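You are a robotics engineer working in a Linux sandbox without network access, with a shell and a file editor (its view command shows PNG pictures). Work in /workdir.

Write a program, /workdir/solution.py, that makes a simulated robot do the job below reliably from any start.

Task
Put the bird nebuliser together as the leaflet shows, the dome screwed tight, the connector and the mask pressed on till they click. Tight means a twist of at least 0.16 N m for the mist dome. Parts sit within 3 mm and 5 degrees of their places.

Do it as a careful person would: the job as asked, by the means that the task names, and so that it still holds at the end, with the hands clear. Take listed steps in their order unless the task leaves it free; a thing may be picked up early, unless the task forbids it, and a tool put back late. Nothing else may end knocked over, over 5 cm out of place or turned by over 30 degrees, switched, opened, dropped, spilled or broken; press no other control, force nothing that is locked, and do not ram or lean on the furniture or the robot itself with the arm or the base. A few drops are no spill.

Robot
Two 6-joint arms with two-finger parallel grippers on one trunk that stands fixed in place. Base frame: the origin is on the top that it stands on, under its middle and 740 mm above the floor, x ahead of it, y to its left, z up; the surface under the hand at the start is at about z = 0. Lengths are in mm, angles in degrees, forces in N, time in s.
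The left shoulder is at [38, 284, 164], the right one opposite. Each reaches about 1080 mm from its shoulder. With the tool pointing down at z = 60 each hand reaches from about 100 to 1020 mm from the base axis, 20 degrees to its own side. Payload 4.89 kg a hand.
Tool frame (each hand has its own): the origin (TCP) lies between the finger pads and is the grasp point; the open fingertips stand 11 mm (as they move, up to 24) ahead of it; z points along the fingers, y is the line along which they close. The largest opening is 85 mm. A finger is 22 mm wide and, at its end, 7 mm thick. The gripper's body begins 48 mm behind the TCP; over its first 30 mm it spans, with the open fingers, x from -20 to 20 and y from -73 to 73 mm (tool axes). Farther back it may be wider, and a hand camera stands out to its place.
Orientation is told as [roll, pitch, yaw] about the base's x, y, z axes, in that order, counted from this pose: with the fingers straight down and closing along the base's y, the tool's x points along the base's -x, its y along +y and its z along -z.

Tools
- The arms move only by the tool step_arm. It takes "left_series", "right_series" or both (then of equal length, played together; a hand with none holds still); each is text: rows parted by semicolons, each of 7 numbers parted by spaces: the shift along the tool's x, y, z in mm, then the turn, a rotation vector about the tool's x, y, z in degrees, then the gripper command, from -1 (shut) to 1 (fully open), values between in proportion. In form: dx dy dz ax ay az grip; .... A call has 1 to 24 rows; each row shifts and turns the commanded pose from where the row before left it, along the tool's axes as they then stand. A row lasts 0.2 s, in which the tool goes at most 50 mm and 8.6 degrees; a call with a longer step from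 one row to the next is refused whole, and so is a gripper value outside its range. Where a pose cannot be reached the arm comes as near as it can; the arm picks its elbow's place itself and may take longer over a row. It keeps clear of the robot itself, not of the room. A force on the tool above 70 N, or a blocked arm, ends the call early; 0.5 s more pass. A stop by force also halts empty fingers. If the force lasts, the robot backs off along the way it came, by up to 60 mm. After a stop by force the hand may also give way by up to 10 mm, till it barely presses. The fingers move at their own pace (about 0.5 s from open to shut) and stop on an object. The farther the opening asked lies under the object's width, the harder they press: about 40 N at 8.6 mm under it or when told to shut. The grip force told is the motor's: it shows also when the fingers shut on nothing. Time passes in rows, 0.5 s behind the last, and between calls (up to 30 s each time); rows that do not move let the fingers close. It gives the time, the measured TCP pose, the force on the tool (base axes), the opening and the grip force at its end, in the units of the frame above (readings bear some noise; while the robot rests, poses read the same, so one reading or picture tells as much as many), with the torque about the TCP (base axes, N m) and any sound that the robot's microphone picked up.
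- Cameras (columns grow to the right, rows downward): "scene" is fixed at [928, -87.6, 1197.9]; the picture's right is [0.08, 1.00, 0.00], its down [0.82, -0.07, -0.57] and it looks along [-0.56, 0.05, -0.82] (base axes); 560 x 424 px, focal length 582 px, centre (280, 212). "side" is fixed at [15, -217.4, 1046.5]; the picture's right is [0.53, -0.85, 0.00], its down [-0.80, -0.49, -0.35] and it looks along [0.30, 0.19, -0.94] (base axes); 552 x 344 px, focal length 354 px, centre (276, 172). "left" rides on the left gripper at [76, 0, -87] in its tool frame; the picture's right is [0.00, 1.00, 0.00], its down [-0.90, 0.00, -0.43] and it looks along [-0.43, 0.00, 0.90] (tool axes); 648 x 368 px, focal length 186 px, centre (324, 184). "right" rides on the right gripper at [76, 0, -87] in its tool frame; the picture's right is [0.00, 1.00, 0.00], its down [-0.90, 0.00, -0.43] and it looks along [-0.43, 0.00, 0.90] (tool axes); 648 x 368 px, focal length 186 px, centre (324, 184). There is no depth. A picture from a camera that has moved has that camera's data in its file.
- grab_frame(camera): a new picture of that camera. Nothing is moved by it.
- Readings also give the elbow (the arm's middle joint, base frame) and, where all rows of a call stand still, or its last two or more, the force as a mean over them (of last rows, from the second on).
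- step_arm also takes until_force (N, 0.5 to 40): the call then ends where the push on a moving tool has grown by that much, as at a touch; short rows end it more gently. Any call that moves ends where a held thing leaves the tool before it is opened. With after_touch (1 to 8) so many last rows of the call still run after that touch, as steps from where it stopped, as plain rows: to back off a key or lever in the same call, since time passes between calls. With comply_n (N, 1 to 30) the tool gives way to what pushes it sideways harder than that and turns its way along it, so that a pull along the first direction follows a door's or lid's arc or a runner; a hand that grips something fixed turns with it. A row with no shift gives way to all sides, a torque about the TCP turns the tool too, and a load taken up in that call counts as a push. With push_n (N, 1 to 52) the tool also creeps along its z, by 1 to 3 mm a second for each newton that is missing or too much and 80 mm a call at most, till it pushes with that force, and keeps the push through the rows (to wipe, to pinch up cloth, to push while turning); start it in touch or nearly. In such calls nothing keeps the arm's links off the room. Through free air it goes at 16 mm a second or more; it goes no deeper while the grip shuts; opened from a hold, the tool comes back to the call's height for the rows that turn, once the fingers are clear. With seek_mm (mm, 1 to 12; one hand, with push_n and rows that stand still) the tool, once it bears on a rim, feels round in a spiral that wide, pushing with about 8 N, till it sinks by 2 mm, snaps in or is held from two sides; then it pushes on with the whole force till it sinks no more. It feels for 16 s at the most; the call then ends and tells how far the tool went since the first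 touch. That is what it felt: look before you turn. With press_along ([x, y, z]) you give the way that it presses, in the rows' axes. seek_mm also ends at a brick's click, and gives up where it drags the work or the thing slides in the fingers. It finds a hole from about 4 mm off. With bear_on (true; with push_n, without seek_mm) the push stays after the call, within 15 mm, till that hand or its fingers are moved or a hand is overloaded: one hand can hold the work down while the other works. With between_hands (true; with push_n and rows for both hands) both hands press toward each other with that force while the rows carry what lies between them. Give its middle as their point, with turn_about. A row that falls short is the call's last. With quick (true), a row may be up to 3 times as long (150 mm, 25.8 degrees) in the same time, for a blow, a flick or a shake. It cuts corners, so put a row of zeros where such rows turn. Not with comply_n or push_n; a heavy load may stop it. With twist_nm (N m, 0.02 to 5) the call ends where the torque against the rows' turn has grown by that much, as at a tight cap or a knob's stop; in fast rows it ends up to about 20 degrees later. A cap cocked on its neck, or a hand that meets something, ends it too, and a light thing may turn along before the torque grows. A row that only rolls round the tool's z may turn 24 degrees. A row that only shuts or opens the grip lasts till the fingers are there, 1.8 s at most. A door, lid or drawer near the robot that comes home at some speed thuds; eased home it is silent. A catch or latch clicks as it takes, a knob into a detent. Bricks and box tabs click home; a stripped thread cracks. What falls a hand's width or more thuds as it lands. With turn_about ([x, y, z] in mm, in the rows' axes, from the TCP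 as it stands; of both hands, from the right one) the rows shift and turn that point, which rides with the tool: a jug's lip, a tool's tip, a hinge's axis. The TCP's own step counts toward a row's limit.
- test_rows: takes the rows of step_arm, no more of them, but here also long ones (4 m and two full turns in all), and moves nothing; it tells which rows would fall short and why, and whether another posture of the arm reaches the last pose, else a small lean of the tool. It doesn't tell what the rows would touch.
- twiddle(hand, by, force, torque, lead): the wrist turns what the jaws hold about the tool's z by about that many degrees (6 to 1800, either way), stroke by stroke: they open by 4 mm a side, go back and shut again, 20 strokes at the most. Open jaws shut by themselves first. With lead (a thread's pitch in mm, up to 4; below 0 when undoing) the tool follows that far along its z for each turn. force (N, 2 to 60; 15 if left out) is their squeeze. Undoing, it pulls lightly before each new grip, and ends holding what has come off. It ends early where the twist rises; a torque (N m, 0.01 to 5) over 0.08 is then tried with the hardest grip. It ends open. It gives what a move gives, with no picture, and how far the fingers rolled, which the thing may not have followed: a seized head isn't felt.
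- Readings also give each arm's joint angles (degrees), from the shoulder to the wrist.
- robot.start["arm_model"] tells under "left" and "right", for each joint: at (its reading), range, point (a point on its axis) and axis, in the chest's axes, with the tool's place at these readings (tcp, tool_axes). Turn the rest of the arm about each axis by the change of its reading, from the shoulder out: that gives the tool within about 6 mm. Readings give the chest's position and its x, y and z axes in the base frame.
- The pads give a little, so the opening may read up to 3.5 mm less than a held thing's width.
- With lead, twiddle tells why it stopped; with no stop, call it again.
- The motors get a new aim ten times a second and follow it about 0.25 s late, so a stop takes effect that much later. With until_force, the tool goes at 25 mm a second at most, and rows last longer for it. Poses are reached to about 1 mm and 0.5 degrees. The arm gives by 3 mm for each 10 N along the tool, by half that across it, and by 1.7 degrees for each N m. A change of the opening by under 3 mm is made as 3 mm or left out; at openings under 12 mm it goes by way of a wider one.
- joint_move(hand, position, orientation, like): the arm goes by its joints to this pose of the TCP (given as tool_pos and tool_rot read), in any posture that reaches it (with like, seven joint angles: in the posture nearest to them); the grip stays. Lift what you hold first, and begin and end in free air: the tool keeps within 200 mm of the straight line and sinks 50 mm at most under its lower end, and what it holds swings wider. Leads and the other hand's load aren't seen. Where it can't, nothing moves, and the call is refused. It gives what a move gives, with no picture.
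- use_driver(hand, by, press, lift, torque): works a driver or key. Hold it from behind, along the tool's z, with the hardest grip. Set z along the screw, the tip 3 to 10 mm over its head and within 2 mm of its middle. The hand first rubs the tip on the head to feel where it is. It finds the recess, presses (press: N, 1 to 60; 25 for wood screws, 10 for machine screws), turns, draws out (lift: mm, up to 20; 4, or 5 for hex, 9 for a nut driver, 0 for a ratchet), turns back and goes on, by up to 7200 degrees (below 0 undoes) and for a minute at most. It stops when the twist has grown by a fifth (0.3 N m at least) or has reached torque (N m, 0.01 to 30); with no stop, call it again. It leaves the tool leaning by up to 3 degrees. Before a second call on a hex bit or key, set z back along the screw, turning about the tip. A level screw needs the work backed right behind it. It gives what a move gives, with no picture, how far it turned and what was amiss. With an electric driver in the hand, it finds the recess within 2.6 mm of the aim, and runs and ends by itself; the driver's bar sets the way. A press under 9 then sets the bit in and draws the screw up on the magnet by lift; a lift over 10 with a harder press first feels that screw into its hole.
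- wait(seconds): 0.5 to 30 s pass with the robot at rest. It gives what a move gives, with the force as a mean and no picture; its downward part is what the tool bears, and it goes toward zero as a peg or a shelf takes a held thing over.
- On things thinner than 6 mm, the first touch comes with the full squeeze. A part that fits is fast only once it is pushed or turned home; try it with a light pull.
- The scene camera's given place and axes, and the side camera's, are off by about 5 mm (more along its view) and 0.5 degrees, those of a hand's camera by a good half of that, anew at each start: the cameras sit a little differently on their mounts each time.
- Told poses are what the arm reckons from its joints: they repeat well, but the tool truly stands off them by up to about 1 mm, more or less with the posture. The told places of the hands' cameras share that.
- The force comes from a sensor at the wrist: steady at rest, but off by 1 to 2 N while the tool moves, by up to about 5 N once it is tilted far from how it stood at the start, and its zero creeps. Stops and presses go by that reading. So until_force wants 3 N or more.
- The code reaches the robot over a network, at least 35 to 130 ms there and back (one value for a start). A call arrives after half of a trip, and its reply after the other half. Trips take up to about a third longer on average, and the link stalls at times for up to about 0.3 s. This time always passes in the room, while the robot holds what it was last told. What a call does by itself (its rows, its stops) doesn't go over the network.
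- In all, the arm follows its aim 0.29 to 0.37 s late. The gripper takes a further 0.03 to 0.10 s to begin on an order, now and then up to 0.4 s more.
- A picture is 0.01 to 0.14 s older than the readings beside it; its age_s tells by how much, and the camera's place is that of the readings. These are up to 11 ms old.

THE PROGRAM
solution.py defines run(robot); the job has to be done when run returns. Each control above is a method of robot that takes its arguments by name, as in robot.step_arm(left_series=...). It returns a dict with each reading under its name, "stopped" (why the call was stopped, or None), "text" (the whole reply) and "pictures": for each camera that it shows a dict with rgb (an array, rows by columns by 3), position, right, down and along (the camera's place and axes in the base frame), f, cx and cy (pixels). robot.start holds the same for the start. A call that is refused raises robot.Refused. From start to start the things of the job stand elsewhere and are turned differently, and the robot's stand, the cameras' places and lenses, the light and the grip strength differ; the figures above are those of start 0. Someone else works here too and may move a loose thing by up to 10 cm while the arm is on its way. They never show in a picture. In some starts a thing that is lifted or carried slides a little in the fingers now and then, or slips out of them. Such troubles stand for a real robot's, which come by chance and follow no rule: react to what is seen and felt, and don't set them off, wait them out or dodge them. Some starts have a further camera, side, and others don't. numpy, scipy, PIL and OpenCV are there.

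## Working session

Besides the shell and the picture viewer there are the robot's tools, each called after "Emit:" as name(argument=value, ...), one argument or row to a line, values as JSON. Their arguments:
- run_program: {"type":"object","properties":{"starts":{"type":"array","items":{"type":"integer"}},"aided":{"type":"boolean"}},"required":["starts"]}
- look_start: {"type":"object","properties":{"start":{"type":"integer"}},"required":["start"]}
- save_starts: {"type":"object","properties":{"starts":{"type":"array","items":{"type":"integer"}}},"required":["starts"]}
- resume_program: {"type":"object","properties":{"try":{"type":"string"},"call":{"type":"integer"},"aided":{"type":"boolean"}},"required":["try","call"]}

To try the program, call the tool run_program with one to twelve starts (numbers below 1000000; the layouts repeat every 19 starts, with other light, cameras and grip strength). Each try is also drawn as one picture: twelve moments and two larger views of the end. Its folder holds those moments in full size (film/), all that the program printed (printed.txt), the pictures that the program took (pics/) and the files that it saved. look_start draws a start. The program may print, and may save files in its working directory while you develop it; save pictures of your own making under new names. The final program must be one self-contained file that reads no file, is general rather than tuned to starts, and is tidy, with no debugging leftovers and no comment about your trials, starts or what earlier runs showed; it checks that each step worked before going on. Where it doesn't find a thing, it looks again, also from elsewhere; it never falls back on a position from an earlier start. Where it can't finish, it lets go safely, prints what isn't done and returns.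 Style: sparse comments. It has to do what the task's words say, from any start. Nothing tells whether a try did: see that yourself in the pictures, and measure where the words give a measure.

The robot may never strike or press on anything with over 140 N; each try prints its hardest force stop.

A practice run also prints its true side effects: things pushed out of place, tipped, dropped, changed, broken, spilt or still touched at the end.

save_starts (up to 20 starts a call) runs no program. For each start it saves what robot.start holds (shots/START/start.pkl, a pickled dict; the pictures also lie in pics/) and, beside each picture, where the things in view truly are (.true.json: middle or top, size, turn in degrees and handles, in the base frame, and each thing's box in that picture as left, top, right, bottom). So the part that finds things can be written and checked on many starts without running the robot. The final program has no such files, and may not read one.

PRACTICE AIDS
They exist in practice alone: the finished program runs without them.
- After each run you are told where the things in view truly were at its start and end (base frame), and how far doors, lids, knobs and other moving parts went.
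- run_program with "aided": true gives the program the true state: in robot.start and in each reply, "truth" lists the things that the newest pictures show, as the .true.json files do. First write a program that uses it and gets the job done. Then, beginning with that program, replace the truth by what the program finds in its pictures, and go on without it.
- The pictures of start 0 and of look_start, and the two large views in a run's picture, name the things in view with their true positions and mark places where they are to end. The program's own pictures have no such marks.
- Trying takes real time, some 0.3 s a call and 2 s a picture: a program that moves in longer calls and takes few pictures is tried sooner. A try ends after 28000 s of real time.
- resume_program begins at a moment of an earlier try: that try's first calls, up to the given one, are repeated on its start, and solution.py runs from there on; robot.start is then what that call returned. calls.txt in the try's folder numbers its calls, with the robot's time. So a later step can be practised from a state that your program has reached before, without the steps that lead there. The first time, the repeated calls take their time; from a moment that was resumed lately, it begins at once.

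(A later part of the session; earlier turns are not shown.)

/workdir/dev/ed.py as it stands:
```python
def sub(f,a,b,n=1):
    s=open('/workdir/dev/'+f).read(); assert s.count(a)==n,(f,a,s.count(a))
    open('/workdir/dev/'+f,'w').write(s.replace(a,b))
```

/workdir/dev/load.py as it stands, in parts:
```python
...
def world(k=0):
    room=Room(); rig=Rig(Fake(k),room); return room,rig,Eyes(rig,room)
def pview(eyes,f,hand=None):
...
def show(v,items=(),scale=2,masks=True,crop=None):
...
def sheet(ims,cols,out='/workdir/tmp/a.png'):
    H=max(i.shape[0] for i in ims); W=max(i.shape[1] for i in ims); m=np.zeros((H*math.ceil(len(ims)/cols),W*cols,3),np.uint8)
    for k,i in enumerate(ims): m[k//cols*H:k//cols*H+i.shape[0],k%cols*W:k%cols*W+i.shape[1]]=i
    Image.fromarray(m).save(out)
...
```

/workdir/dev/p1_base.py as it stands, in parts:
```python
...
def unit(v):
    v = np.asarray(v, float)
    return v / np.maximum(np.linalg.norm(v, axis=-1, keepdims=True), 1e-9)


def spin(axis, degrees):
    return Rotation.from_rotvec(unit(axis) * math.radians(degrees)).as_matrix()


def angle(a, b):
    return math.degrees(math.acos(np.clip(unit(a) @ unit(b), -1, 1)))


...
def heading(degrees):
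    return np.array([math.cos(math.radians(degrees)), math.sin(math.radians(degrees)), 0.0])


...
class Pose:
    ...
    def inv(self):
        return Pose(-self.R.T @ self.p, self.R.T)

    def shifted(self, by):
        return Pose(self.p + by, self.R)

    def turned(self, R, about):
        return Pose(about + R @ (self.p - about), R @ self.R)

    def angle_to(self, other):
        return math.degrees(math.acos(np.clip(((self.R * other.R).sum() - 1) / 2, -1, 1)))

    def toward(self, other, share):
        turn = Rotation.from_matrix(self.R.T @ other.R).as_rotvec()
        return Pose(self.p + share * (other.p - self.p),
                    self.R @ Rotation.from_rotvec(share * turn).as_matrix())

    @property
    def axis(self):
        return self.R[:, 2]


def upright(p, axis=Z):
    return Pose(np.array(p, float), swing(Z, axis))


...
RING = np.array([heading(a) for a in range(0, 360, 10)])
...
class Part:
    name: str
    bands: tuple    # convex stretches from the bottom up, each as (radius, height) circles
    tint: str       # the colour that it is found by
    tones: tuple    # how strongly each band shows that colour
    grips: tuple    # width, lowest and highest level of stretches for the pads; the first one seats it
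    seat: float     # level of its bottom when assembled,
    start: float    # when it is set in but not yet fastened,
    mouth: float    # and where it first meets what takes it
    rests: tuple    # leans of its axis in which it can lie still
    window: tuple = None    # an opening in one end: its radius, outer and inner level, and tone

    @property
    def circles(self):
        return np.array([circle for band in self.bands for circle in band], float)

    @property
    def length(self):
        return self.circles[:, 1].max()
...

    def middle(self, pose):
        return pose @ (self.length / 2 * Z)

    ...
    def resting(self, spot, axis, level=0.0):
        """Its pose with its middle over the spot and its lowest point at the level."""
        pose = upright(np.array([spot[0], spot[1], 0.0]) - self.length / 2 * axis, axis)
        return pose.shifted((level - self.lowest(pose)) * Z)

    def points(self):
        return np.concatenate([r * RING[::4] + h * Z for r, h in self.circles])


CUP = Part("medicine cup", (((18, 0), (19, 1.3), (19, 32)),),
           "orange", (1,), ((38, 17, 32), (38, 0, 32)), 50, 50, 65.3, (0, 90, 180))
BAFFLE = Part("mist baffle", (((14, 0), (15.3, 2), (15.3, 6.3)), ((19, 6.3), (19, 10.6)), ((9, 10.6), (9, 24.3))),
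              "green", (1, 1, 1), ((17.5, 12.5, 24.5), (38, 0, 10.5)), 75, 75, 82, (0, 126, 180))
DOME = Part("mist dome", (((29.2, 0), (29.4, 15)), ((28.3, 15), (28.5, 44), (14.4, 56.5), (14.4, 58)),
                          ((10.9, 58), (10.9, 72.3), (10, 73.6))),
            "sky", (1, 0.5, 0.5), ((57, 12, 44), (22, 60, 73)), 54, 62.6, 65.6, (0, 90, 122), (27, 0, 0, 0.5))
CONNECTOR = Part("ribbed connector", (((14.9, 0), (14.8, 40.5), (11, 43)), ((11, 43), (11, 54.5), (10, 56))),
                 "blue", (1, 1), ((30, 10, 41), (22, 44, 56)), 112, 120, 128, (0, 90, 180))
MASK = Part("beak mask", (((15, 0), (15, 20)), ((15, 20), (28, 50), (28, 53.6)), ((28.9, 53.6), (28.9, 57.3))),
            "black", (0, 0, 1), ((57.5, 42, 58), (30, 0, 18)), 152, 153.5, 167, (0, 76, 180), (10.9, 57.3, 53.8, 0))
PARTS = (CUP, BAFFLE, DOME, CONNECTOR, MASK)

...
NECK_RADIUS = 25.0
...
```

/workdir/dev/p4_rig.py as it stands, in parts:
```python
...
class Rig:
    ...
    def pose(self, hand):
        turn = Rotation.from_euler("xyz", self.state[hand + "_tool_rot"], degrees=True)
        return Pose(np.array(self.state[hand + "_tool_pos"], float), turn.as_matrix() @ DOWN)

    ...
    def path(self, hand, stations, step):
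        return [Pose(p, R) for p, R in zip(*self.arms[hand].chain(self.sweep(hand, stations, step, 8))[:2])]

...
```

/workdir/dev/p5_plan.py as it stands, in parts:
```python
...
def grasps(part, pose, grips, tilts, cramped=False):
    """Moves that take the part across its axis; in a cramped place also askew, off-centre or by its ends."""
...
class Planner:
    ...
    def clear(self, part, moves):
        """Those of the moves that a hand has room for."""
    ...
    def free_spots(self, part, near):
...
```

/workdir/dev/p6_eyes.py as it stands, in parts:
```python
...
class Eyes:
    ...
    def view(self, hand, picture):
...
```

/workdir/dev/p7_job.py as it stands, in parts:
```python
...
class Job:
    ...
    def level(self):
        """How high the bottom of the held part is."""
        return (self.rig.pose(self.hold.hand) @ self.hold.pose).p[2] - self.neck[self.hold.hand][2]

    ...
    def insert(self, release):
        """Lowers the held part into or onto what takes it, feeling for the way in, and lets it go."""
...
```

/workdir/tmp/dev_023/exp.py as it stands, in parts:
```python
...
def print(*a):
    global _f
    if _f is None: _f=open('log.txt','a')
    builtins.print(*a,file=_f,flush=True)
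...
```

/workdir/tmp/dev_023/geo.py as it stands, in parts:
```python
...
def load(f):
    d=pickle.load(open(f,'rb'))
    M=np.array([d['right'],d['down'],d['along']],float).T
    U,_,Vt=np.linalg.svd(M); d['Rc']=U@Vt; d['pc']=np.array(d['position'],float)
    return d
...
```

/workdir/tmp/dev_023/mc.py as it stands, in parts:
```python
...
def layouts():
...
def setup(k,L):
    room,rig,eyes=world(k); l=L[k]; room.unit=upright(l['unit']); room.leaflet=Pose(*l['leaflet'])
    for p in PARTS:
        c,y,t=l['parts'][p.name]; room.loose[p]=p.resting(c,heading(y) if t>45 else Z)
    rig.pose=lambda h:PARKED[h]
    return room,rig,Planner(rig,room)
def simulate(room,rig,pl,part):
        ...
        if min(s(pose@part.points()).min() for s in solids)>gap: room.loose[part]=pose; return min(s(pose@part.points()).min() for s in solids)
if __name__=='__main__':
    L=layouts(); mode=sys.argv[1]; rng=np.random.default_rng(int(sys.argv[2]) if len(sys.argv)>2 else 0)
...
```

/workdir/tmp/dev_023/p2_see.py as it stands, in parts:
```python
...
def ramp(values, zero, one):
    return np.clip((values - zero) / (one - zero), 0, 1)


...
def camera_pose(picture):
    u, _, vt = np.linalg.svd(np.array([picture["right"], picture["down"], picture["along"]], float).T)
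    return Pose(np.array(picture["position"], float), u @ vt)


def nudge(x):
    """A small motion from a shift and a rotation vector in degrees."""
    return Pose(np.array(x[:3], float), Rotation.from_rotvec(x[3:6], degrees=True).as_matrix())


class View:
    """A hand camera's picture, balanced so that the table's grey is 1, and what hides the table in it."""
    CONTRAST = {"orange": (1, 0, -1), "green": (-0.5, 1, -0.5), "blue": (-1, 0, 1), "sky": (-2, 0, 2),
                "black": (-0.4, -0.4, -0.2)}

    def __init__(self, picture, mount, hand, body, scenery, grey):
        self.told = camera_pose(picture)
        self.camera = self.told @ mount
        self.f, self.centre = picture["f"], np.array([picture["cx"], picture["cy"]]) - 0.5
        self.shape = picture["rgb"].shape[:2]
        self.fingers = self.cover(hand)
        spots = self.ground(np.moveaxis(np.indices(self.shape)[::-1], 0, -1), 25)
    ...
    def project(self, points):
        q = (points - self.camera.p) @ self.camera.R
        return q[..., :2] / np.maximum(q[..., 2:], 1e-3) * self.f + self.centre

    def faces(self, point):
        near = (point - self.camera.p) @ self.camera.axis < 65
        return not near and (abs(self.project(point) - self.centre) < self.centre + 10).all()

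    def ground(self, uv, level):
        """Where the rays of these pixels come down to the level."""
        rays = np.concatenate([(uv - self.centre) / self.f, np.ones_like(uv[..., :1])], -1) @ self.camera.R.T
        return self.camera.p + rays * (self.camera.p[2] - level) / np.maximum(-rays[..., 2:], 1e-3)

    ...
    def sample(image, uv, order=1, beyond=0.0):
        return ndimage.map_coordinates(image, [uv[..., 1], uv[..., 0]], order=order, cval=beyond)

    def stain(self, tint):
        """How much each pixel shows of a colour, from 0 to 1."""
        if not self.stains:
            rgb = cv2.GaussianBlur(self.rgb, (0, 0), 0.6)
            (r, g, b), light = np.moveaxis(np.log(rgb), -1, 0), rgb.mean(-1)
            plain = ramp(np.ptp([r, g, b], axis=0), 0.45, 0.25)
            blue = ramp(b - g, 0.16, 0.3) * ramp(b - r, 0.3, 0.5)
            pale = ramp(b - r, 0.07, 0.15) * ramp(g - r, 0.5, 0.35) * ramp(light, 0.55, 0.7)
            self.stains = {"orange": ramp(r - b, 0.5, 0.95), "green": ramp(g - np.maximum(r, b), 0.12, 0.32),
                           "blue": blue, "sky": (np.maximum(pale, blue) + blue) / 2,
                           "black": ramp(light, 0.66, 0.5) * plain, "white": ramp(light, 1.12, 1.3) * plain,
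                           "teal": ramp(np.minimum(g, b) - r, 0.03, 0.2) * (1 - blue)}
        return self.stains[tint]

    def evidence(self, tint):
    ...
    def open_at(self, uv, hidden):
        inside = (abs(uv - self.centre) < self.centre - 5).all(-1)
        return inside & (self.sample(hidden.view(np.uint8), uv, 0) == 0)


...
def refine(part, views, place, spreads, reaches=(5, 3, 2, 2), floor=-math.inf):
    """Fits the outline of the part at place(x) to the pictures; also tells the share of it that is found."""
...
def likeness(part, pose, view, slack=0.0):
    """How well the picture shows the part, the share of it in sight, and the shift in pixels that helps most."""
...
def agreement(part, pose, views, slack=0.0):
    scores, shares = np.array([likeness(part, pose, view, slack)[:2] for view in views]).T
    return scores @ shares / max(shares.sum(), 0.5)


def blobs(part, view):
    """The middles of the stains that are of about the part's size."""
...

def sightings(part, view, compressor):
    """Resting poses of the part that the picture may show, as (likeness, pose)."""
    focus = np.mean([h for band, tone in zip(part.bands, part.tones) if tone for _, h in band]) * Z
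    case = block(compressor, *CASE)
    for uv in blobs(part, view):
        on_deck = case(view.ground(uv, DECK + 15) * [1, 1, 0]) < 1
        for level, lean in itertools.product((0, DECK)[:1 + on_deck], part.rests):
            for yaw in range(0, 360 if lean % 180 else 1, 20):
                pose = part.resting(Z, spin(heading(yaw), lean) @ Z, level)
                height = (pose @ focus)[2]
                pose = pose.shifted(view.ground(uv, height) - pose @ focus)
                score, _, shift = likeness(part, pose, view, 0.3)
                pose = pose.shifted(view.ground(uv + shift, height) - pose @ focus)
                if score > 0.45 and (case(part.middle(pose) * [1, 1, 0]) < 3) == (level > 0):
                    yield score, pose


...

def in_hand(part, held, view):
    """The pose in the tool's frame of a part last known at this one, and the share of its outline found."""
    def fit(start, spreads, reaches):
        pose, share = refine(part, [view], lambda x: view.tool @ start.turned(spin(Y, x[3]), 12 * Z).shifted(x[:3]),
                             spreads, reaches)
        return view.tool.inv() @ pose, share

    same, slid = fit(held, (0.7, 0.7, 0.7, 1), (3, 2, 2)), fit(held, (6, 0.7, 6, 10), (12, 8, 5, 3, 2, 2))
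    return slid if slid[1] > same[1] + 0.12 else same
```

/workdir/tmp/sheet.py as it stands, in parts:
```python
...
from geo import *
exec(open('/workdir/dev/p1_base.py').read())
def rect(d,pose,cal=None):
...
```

```bash
cd /workdir; cat > tmp/t.py <<'E'
exec(open('/workdir/dev/load.py').read())
room,rig,eyes=world(0)
ims=[]
def dim(v):
    rgb=cv2.GaussianBlur(v.rgb,(0,0),0.8); light=rgb.mean(-1); r,g,b=np.moveaxis(np.log(rgb),-1,0)
    return light,g-(r+b)/2
for d in sorted(glob.glob('/workdir/runs/026_start*'))+sorted(glob.glob('/workdir/runs/023_start*')):
    best=None
    for f in sorted(glob.glob(d+'/v*.pkl'))[:20]:
        raw=pickle.load(open(f,'rb')); T={t['name']:t for t in raw.get('truth') or []}; t=T.get('beak mask')
        if not t or raw['job']['unit'] is None: continue
        c=np.array(t['centre']); eye=np.array(raw['position']); a=angle(eye-c,Z)
        q=(c-eye)@camera_pose(raw).R; uv=q[:2]/q[2]*raw['f']
        if q[2]>0 and (abs(uv)<[270,130]).all() and a>30 and (best is None or q[2]<best[0]): best=(q[2],f,c)
    if not best: continue
    v=pview(eyes,best[1]); pose=MASK.resting(best[2],Z); light,gr=dim(v)
    eye=pose.inv()@v.camera.p; way=unit(eye*[1,1,0])
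    pts=np.array([r*spin(Z,a)@way+h*Z for r,h in ((15,8),(15,15),(18,27)) for a in (-30,0,30)]); uv=v.project(pose@pts)
    out=v.project(pose@np.array([45*spin(Z,a)@way for a in range(-100,101,25)]))
    print(best[1][14:],'depth %.0f'%best[0],'light %.2f/%.2f'%(np.median(v.sample(light,uv)),np.median(v.sample(light,out))),'green %.3f/%.3f'%(np.median(v.sample(gr,uv)),np.median(v.sample(gr,out))))
for n in (71,72,73,74,75,76,77,78):
    v=pview(eyes,'/workdir/runs/026_start41/v%03d.pkl'%n); light,gr=dim(v)
    if n in (71,72,76): ims+=[v.raw['rgb'],np.uint8(np.dstack([ramp(light,0.95,0.75),ramp(gr,0,0.06),0*gr])*255*(~v.hidden&~v.case)[...,None])]
sheet(ims,2)
E
python3 tmp/t.py
```

```text
026_start38/v012.pkl depth 230 light 0.81/1.09 green 0.052/-0.008
026_start39/v010.pkl depth 202 light 0.73/1.01 green 0.036/-0.014
026_start40/v011.pkl depth 152 light 0.79/1.11 green 0.031/0.006
026_start41/v007.pkl depth 269 light 0.83/0.99 green 0.050/0.000
026_start42/v005.pkl depth 151 light 0.86/0.86 green 0.046/0.001
026_start43/v010.pkl depth 186 light 1.58/1.50 green 0.009/0.009
026_start44/v010.pkl depth 204 light 0.92/1.02 green 0.035/0.001
026_start45/v012.pkl depth 214 light 0.79/0.82 green 0.031/0.001
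026_start46/v010.pkl depth 290 light 0.17/0.15 green 0.018/0.008
026_start47/v006.pkl depth 270 light 0.98/1.11 green 0.046/-0.001
026_start48/v007.pkl depth 261 light 0.81/1.00 green 0.061/-0.006
026_start55/v006.pkl depth 178 light 0.82/0.95 green 0.038/0.012
023_start10/v007.pkl depth 262 light 0.85/0.90 green 0.048/-0.009
023_start11/v006.pkl depth 200 light 1.66/1.62 green 0.005/0.006
023_start12/v008.pkl depth 212 light 0.68/0.34 green 0.026/0.003
023_start13/v020.pkl depth 123 light 0.92/0.98 green 0.044/-0.002
023_start14/v007.pkl depth 187 light 0.82/0.88 green 0.054/0.006
023_start15/v011.pkl depth 154 light 0.95/0.89 green 0.045/0.004
023_start2/v011.pkl depth 152 light 0.87/0.90 green 0.032/0.002
023_start4/v005.pkl depth 150 light 0.87/0.87 green 0.037/-0.001
023_start6/v010.pkl depth 204 light 0.78/0.93 green 0.047/-0.000
023_start7/v012.pkl depth 213 light 0.73/0.87 green 0.036/-0.002
023_start8/v010.pkl depth 290 light 0.33/0.32 green 0.007/0.016
023_start9/v006.pkl depth 270 light 1.02/1.08 green 0.048/0.001
```

View /workdir/tmp/a.png

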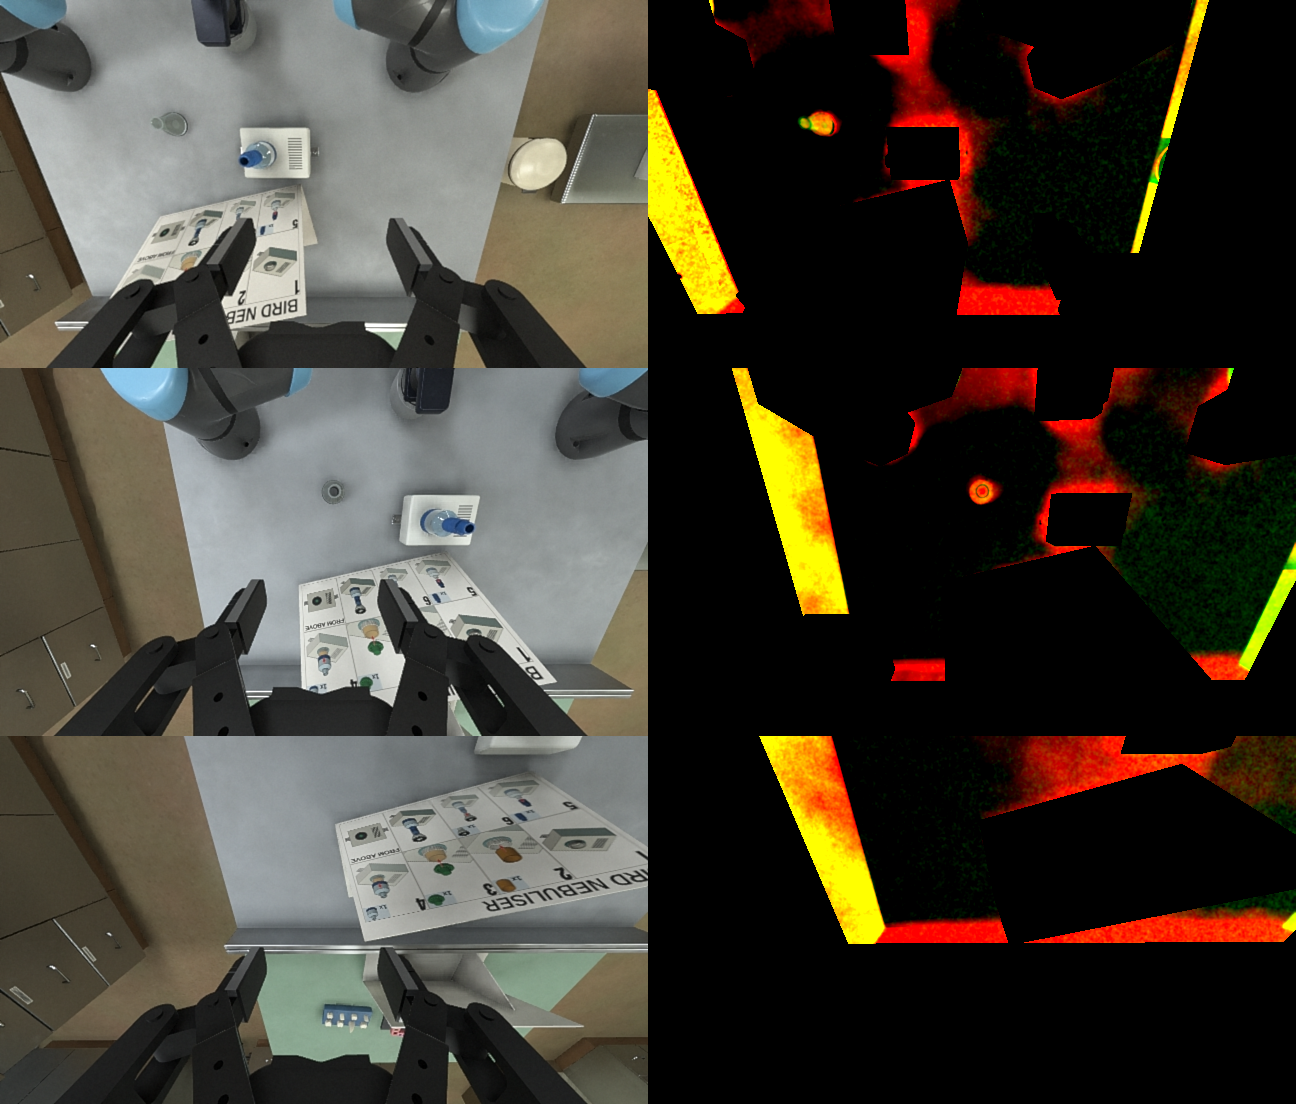

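```bash
cd /workdir; cat > tmp/t.py <<'E'
exec(open('/workdir/dev/mc.py').read().split("if __name__")[0])
L=layouts()
for k in (0,7):
  for part,l in ((CUP,180),(BAFFLE,180),(BAFFLE,126),(CONNECTOR,180),(MASK,180),(MASK,76),(DOME,122)):
    room,rig,pl=setup(k,L)
    for p in PARTS[:PARTS.index(part)]: room.loose.pop(p); room.fitted[p]=upright(room.unit.p+p.seat*Z)
    spot=pl.free_spots(part,np.array([300,0,0.]))[0]
    room.loose[part]=pose=part.resting(spot,spin(X,l)@Z)
    tilts = (0, -20, 20, -45, 45) if abs(pose.axis[2]) > 0.95 else range(-55, 56, 10)
    g=list(grasps(part,pose,part.grips,tilts)); c=pl.clear(part,g)
    print(k,part.name,l,spot,len(g),sorted({(m.width,round(angle(m.grasp.axis,-Z))) for m in g}),len(c),sorted({(m.width,round(angle(m.grasp.axis,-Z))) for m in c}))
    print('    ',' | '.join(simulate(room,rig,pl,part)))
E
python3 tmp/t.py
```

```text
0 medicine cup 180 [160. 140.  30.] 120 [(38, 0), (38, 20), (38, 45)] 100 [(38, 0), (38, 20), (38, 45)]
     lS w38 s16 t45/45 v99 0.5s | lD w38 s16 t50/40 v71 0.6s
0 mist baffle 180 [160. 140.  30.] 120 [(38, 0), (38, 20), (38, 45)] 99 [(38, 0), (38, 20), (38, 45)]
     NO GRIP
0 mist baffle 126 [160. 140.  30.] 24 [(38, 5), (38, 15), (38, 25), (38, 35), (38, 45), (38, 55)] 16 [(38, 5), (38, 15), (38, 25), (38, 35), (38, 45)]
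     lS w38 s16 t45/56 v119 0.3s | lD w18 s16 t0/0 v34 0.3s
0 ribbed connector 180 [160. 120.  30.] 120 [(30, 0), (30, 20), (30, 45)] 135 [(30, 0), (30, 20), (30, 45)]
     rS w30 s16 t0/0 v142 0.5s | rS w30 s16 t0/0 v142 0.5s | rS w30 s16 t0/0 v142 0.5s | rS w30 s16 t0/0 v142 0.4s | LOOP
0 beak mask 180 [160. 120.  30.] 120 [(30, 0), (30, 20), (30, 45)] 140 [(30, 0), (30, 20), (30, 45)]
     rS w30 s16 t45/59 v109 0.5s | lD w58 s16 t40/36 v63 0.5s
0 beak mask 76 [160. 120.  30.] 28 [(30, 45), (30, 55), (57.5, 5), (57.5, 15), (57.5, 25), (57.5, 35), (57.5, 45), (57.5, 55)] 27 [(57.5, 5), (57.5, 15), (57.5, 25), (57.5, 35), (57.5, 45), (57.5, 55)]
     lD w58 s16 t45/31 v59 0.7s
0 mist dome 122 [160. 120.  30.] 24 [(57, 5), (57, 15), (57, 25), (57, 35), (57, 45), (57, 55)] 24 [(57, 5), (57, 15), (57, 25), (57, 35), (57, 45), (57, 55)]
     lS w57 s16 t35/3 v129 0.6s | lD w57 s16 t50/40 v83 0.3s
7 medicine cup 180 [380. 240.  30.] 120 [(38, 0), (38, 20), (38, 45)] 159 [(38, 0), (38, 20), (38, 45)]
     lS w38 s16 t45/45 v99 0.5s | lD w38 s16 t45/45 v76 0.5s
7 mist baffle 180 [340. 220.  30.] 120 [(38, 0), (38, 20), (38, 45)] 144 [(38, 0), (38, 20), (38, 45)]
     NO GRIP
7 mist baffle 126 [340. 220.  30.] 24 [(38, 5), (38, 15), (38, 25), (38, 35), (38, 45), (38, 55)] 36 [(38, 5), (38, 15), (38, 25), (38, 35), (38, 45), (38, 55)]
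     lS w38 s16 t45/56 v119 0.5s | rD w18 s16 t0/0 v34 0.3s
7 ribbed connector 180 [320. 200.  30.] 120 [(30, 0), (30, 20), (30, 45)] 145 [(30, 0), (30, 20), (30, 45)]
     rS w30 s16 t0/0 v142 0.4s | rS w30 s16 t0/0 v142 0.4s | rS w30 s16 t0/0 v142 0.4s | rS w30 s16 t0/0 v142 0.4s | LOOP
7 beak mask 180 [320. 200.  30.] 120 [(30, 0), (30, 20), (30, 45)] 150 [(30, 0), (30, 20), (30, 45)]
     lS w30 s16 t45/59 v109 0.5s | lD w58 s16 t40/36 v63 0.4s
7 beak mask 76 [320. 200.  30.] 28 [(30, 45), (30, 55), (57.5, 5), (57.5, 15), (57.5, 25), (57.5, 35), (57.5, 45), (57.5, 55)] 31 [(30, 45), (30, 55), (57.5, 5), (57.5, 15), (57.5, 25), (57.5, 35), (57.5, 45)]
     lD w58 s16 t40/36 v63 0.3s
7 mist dome 122 [340. 220.  30.] 24 [(57, 5), (57, 15), (57, 25), (57, 35), (57, 45), (57, 55)] 37 [(57, 5), (57, 15), (57, 25), (57, 35), (57, 45), (57, 55)]
     lS w57 s16 t35/3 v129 0.7s | lD w57 s16 t50/40 v83 0.3s
```

```bash
cd /workdir; mkdir -p tmp/dev_026; cp dev/p*.py tmp/dev_026/; cat > tmp/t.py <<'E'
import sys; sys.path.insert(0,'/workdir/dev')
from ed import sub
sub('p1_base.py','''    mouth: float    # and where it first meets what takes it
''','''    mouth: float    # and where it first meets what takes it
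    veil: float     # level below which its outline is lost among the others' there
''')
sub('p1_base.py','50, 50, 65.3, (0, 90, 180))','50, 50, 65.3, 64, (0, 90, 180))')
sub('p1_base.py','75, 75, 82, (0, 126, 180))','75, 75, 82, 81, (0, 126, 180))')
sub('p1_base.py','54, 62.6, 65.6, (0, 90, 122)','54, 62.6, 65.6, 61, (0, 90, 122)')
sub('p1_base.py','112, 120, 128, (0, 90, 180))','112, 120, 128, 127, (0, 90, 180))')
sub('p1_base.py','''152, 153.5, 167, (0, 76, 180), (10.9, 57.3, 53.8, 0))
''','''152, 153.5, 167, 166, (0, 76, 180), (10.9, 57.3, 53.8, 0))
UPTURNED_MASK = replace(MASK, tint="haze", tones=(1, 1, 1), rests=(180,), window=None)
''')
sub('p1_base.py','''    def points(self):
''','''    def flipped(self, pose):
        return upright(pose @ (self.length * Z), -pose.axis)

    def points(self):
''')
sub('p2_see.py','''"black": (-0.4, -0.4, -0.2)}''','''"black": (-0.4, -0.4, -0.2), "haze": (-1.5, 1.2, -1.2)}''')
sub('p2_see.py','''    def ground(self, uv, level):
        """Where the rays of these pixels come down to the level."""
        rays = np.concatenate([(uv - self.centre) / self.f, np.ones_like(uv[..., :1])], -1) @ self.camera.R.T
''','''    def rays(self, uv):
        return np.concatenate([(uv - self.centre) / self.f, np.ones_like(uv[..., :1])], -1) @ self.camera.R.T

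    def ground(self, uv, level):
        """Where the rays of these pixels come down to the level."""
        rays = self.rays(uv)
''')
sub('p2_see.py','''                           "teal": ramp(np.minimum(g, b) - r, 0.03, 0.2) * (1 - blue)}
        return self.stains[tint]
''','''                           "teal": ramp(np.minimum(g, b) - r, 0.03, 0.2) * (1 - blue),
                           "haze": self.above_table(14 * (g - (r + b) / 2) - 4 * g, plain)}
        return self.stains[tint]

    def above_table(self, values, plain):
        """How far the values of colourless pixels stand out from those of the bare table around them."""
        bare = ~self.hidden & ~self.case & (plain > 0.5)
        for _ in range(3):
            around = cv2.blur(np.float32(values * bare), (91, 91)) / (cv2.blur(np.float32(bare), (91, 91)) + 1e-3)
            bare &= values - around < 0.4
        return ramp(values - around, 0.4, 0.9) * plain * ~self.case
''')
sub('p2_see.py','''def sightings(part, view, compressor):
    """Resting poses of the part that the picture may show, as (likeness, pose)."""
    focus = np.mean([h for band, tone in zip(part.bands, part.tones) if tone for _, h in band]) * Z
    case''','''def sightings(part, view, compressor):
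    """Resting poses of the part that the picture may show."""
    case''')
sub('p1_base.py','''    def middle(self, pose):
''','''    @property
    def focus(self):
        """The middle of what shows its colour."""
        return np.mean([h for band, tone in zip(self.bands, self.tones) if tone for _, h in band]) * Z

    def middle(self, pose):
''')
s=open('/workdir/dev/p2_see.py').read()
a=s.index('                height = (pose @ focus)[2]'); b=s.index('def in_hand(')
s=s[:a]+'''                height = (pose @ part.focus)[2]
                pose = pose.shifted(view.ground(uv, height) - pose @ part.focus)
                score, _, shift = likeness(part, pose, view, 0.3)
                pose = pose.shifted(view.ground(uv + shift, height) - pose @ part.focus)
                if score > 0.45 and (case(part.middle(pose) * [1, 1, 0]) < 3) == (level > 0):
                    yield pose


def meeting(views, pixels):
    """The point nearest to the rays of one pixel in each picture, and by how much they miss it."""
    crosses = [np.cross(unit(view.rays(uv)), np.eye(3)) for view, uv in zip(views, pixels)]
    rows, aims = np.concatenate(crosses), np.concatenate([c @ view.camera.p for c, view in zip(crosses, views)])
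    point = np.linalg.lstsq(rows, aims, rcond=None)[0]
    return point, np.linalg.norm(rows @ point - aims)


def perchings(part, views, compressor):
    """Poses that the part may have where it has lodged on something: on its seat, or where stains meet."""
    yield from (upright(compressor.p + level * Z) for level in {part.seat, part.start})
    axes = [spin(heading(yaw), lean) @ Z for lean in range(0, 181, 30) for yaw in range(0, 360 if lean % 180 else 1, 30)]
    points = []
    for pair in itertools.combinations(views, 2):
        for pixels in itertools.product(*(blobs(part, view) for view in pair)):
            point, miss = meeting(pair, pixels)
            if miss < 12 and 0 < point[2] < 240 and all(np.linalg.norm(point - other) > 20 for other in points):
                points.append(point)
                for axis in axes:
                    pose = upright(point - part.focus[2] * axis, axis)
                    scores, _, shifts = zip(*(likeness(part, pose, view, 0.2) for view in pair))
                    if min(scores) > 0.45:
                        better = meeting(pair, [view.project(point) + shift for view, shift in zip(pair, shifts)])[0]
                        yield pose.shifted(better - point)


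def veil(part, pose, compressor):
    on_axis = np.linalg.norm((part.middle(pose) - compressor.p)[:2]) < NECK_RADIUS
    return part.veil if on_axis else -math.inf


def slid_on_table(part, pose):
    middle = part.middle(pose)
    return lambda x: pose.turned(spin(Z, x[2]), middle).shifted([x[0], x[1], 0])


def moved_freely(part, pose):
    middle = part.middle(pose)
    return lambda x: pose.turned(pose.R @ nudge([0, 0, 0, x[3], x[4], 0]).R @ pose.R.T, middle).shifted(x[:3])


def best_fit(part, poses, views, compressor, motion, spreads):
    """Fits the likeliest of the poses to the pictures' edges, and tells the best as (score, pose)."""
    tried, best = [], (0.0, None)
    for score, pose in sorted([(agreement(part, pose, views, 0.08), pose) for pose in poses], key=lambda g: -g[0]):
        alike = [angle(pose.axis, other.axis) for other in tried if abs(pose.axis[2] - other.axis[2]) < 0.1
                 and np.linalg.norm(part.middle(pose) - part.middle(other)) < 20]
        if score > max(0.45, best[0] - 0.1) and len(tried) < 10 and len(alike) < 3 and min(alike, default=90) > 35:
            tried.append(pose)
            pose, share = refine(part, views, motion(part, pose), spreads, floor=veil(part, pose, compressor))
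            score = agreement(part, pose, views) * (0.6 + 0.4 * share) + 0.01 * pose.axis[2]
            best = max(best, (score, pose), key=lambda option: option[0])
    return best


def identify(part, views, compressor, thorough=False):
    """The pose of the part that explains the pictures best, as (score, pose)."""
    def resting(guise):
        poses = [pose for view in views for pose in sightings(guise, view, compressor)]
        return best_fit(guise, poses, views, compressor, slid_on_table, (20, 20, 30))

    found = [resting(part)]
    if part is MASK and found[0][0] < 0.7:
        found.append(resting(UPTURNED_MASK))
    if thorough and max(score for score, _ in found) < 0.88:
        score, pose = best_fit(part, perchings(part, views, compressor), views, compressor, moved_freely, (8, 8, 8, 20, 20))
        found.append((score - 0.05, pose))
    return max(found, key=lambda option: option[0])


def right_way_round(pose, view):
    """Positive where the cup's nearer end looks open or shut as the pose has it, negative where it does not."""
    toward = unit(view.camera.p - CUP.middle(pose)) @ pose.axis
    uv = view.project(pose @ np.array([r * RING + CUP.length * (toward > 0) * Z for r in (4, 9, 13, 17, 18, 19)]))
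    shown = view.open_at(uv, view.fingers).all(0)
    if shown.sum() < 12:
        return 0.0
    light = np.log(view.sample(view.rgb[..., 0], uv[:, shown]))
    hollow = np.median(light[3:].max(0) - light[:3].mean(0))
    return float(np.clip(hollow / 0.12 - 1, -1, 1) * ramp(abs(toward), 0.35, 0.7) * np.sign(toward))


'''+s[b:]
open('/workdir/dev/p2_see.py','w').write(s)
E
python3 tmp/t.py; cat > tmp/t1.py <<'E'
exec(open('/workdir/dev/load.py').read())
room,rig,eyes=world(0)
def hol(pose,view):
    toward = unit(view.camera.p - CUP.middle(pose)) @ pose.axis
    uv = view.project(pose @ np.array([r * RING + CUP.length * (toward > 0) * Z for r in (4, 9, 13, 17, 18, 19)]))
    shown = view.open_at(uv, view.fingers).all(0)
    if shown.sum() < 12: return toward,np.nan
    light = np.log(view.sample(view.rgb[..., 0], uv[:, shown]))
    return toward,np.median(light[3:].max(0) - light[:3].mean(0))
R=[]
for f,opn,a,tilt,p,Rm in pickle.load(open('/workdir/tmp/cups.pkl','rb')):
    if 5<tilt<170: continue
    v=pview(eyes,f); t,h=hol(Pose(p,Rm),v); R.append((opn,abs(t),h,np.linalg.norm(v.camera.p-p)))
R=np.array(R); print('open',np.nanpercentile(R[R[:,0]>0,2],[0,5,25,50,100])); print(R[R[:,0]==0]); print(R[(R[:,0]>0)&(R[:,2]<0.3)])
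for s,ns in ((38,range(21,29)),(44,range(31,37)),(46,range(21,29))):
    vs=[pview(eyes,'/workdir/runs/026_start%d/v%03d.pkl'%(s,n)) for n in ns]; pose=room.loose[CUP]
    for n,v in zip(ns,vs):
        if v.faces(CUP.middle(pose)):
            p,sh=refine(CUP,[v],slid_on_table(CUP,pose),(2,2,2),(3,2,2)); print(s,n,'toward %.2f hollow %.2f'%hol(p,v),'dist %.0f'%np.linalg.norm(v.camera.p-p.p))
E
python3 tmp/t1.py
```

```text
open [0.4  0.55 0.7  0.82 1.2 ]
[[  0.     0.47  -0.08 286.62]
 [  0.     0.48  -0.06 287.45]
 [  0.     0.46  -0.05 287.08]
 [  0.     0.38    nan 290.68]
 [  0.     0.67    nan 193.39]
 [  0.     0.61  -0.08 159.7 ]]
[]
38 21 toward 0.32 hollow 0.06 dist 454
38 22 toward -0.28 hollow -0.03 dist 540
38 23 toward 0.35 hollow 0.17 dist 523
38 24 toward -0.19 hollow -0.04 dist 598
38 25 toward 0.14 hollow 0.17 dist 193
38 26 toward 0.55 hollow 0.36 dist 199
38 27 toward 0.23 hollow 0.17 dist 184
38 28 toward 0.07 hollow -0.32 dist 133
44 31 toward 0.33 hollow -0.04 dist 697
44 32 toward 0.24 hollow -0.02 dist 505
44 33 toward 0.44 hollow -0.01 dist 258
44 34 toward 0.11 hollow -0.01 dist 253
44 35 toward 0.45 hollow 0.16 dist 193
44 36 toward 0.30 hollow -0.02 dist 143
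46 21 toward -0.13 hollow 0.00 dist 447
46 22 toward -0.70 hollow -0.04 dist 639
46 23 toward -0.64 hollow -0.03 dist 690
46 24 toward -0.11 hollow -0.05 dist 515
46 25 toward 0.09 hollow 0.02 dist 193
46 26 toward 0.55 hollow 0.37 dist 202
46 27 toward 0.40 hollow 0.56 dist 190
46 28 toward 0.25 hollow 0.56 dist 137
```

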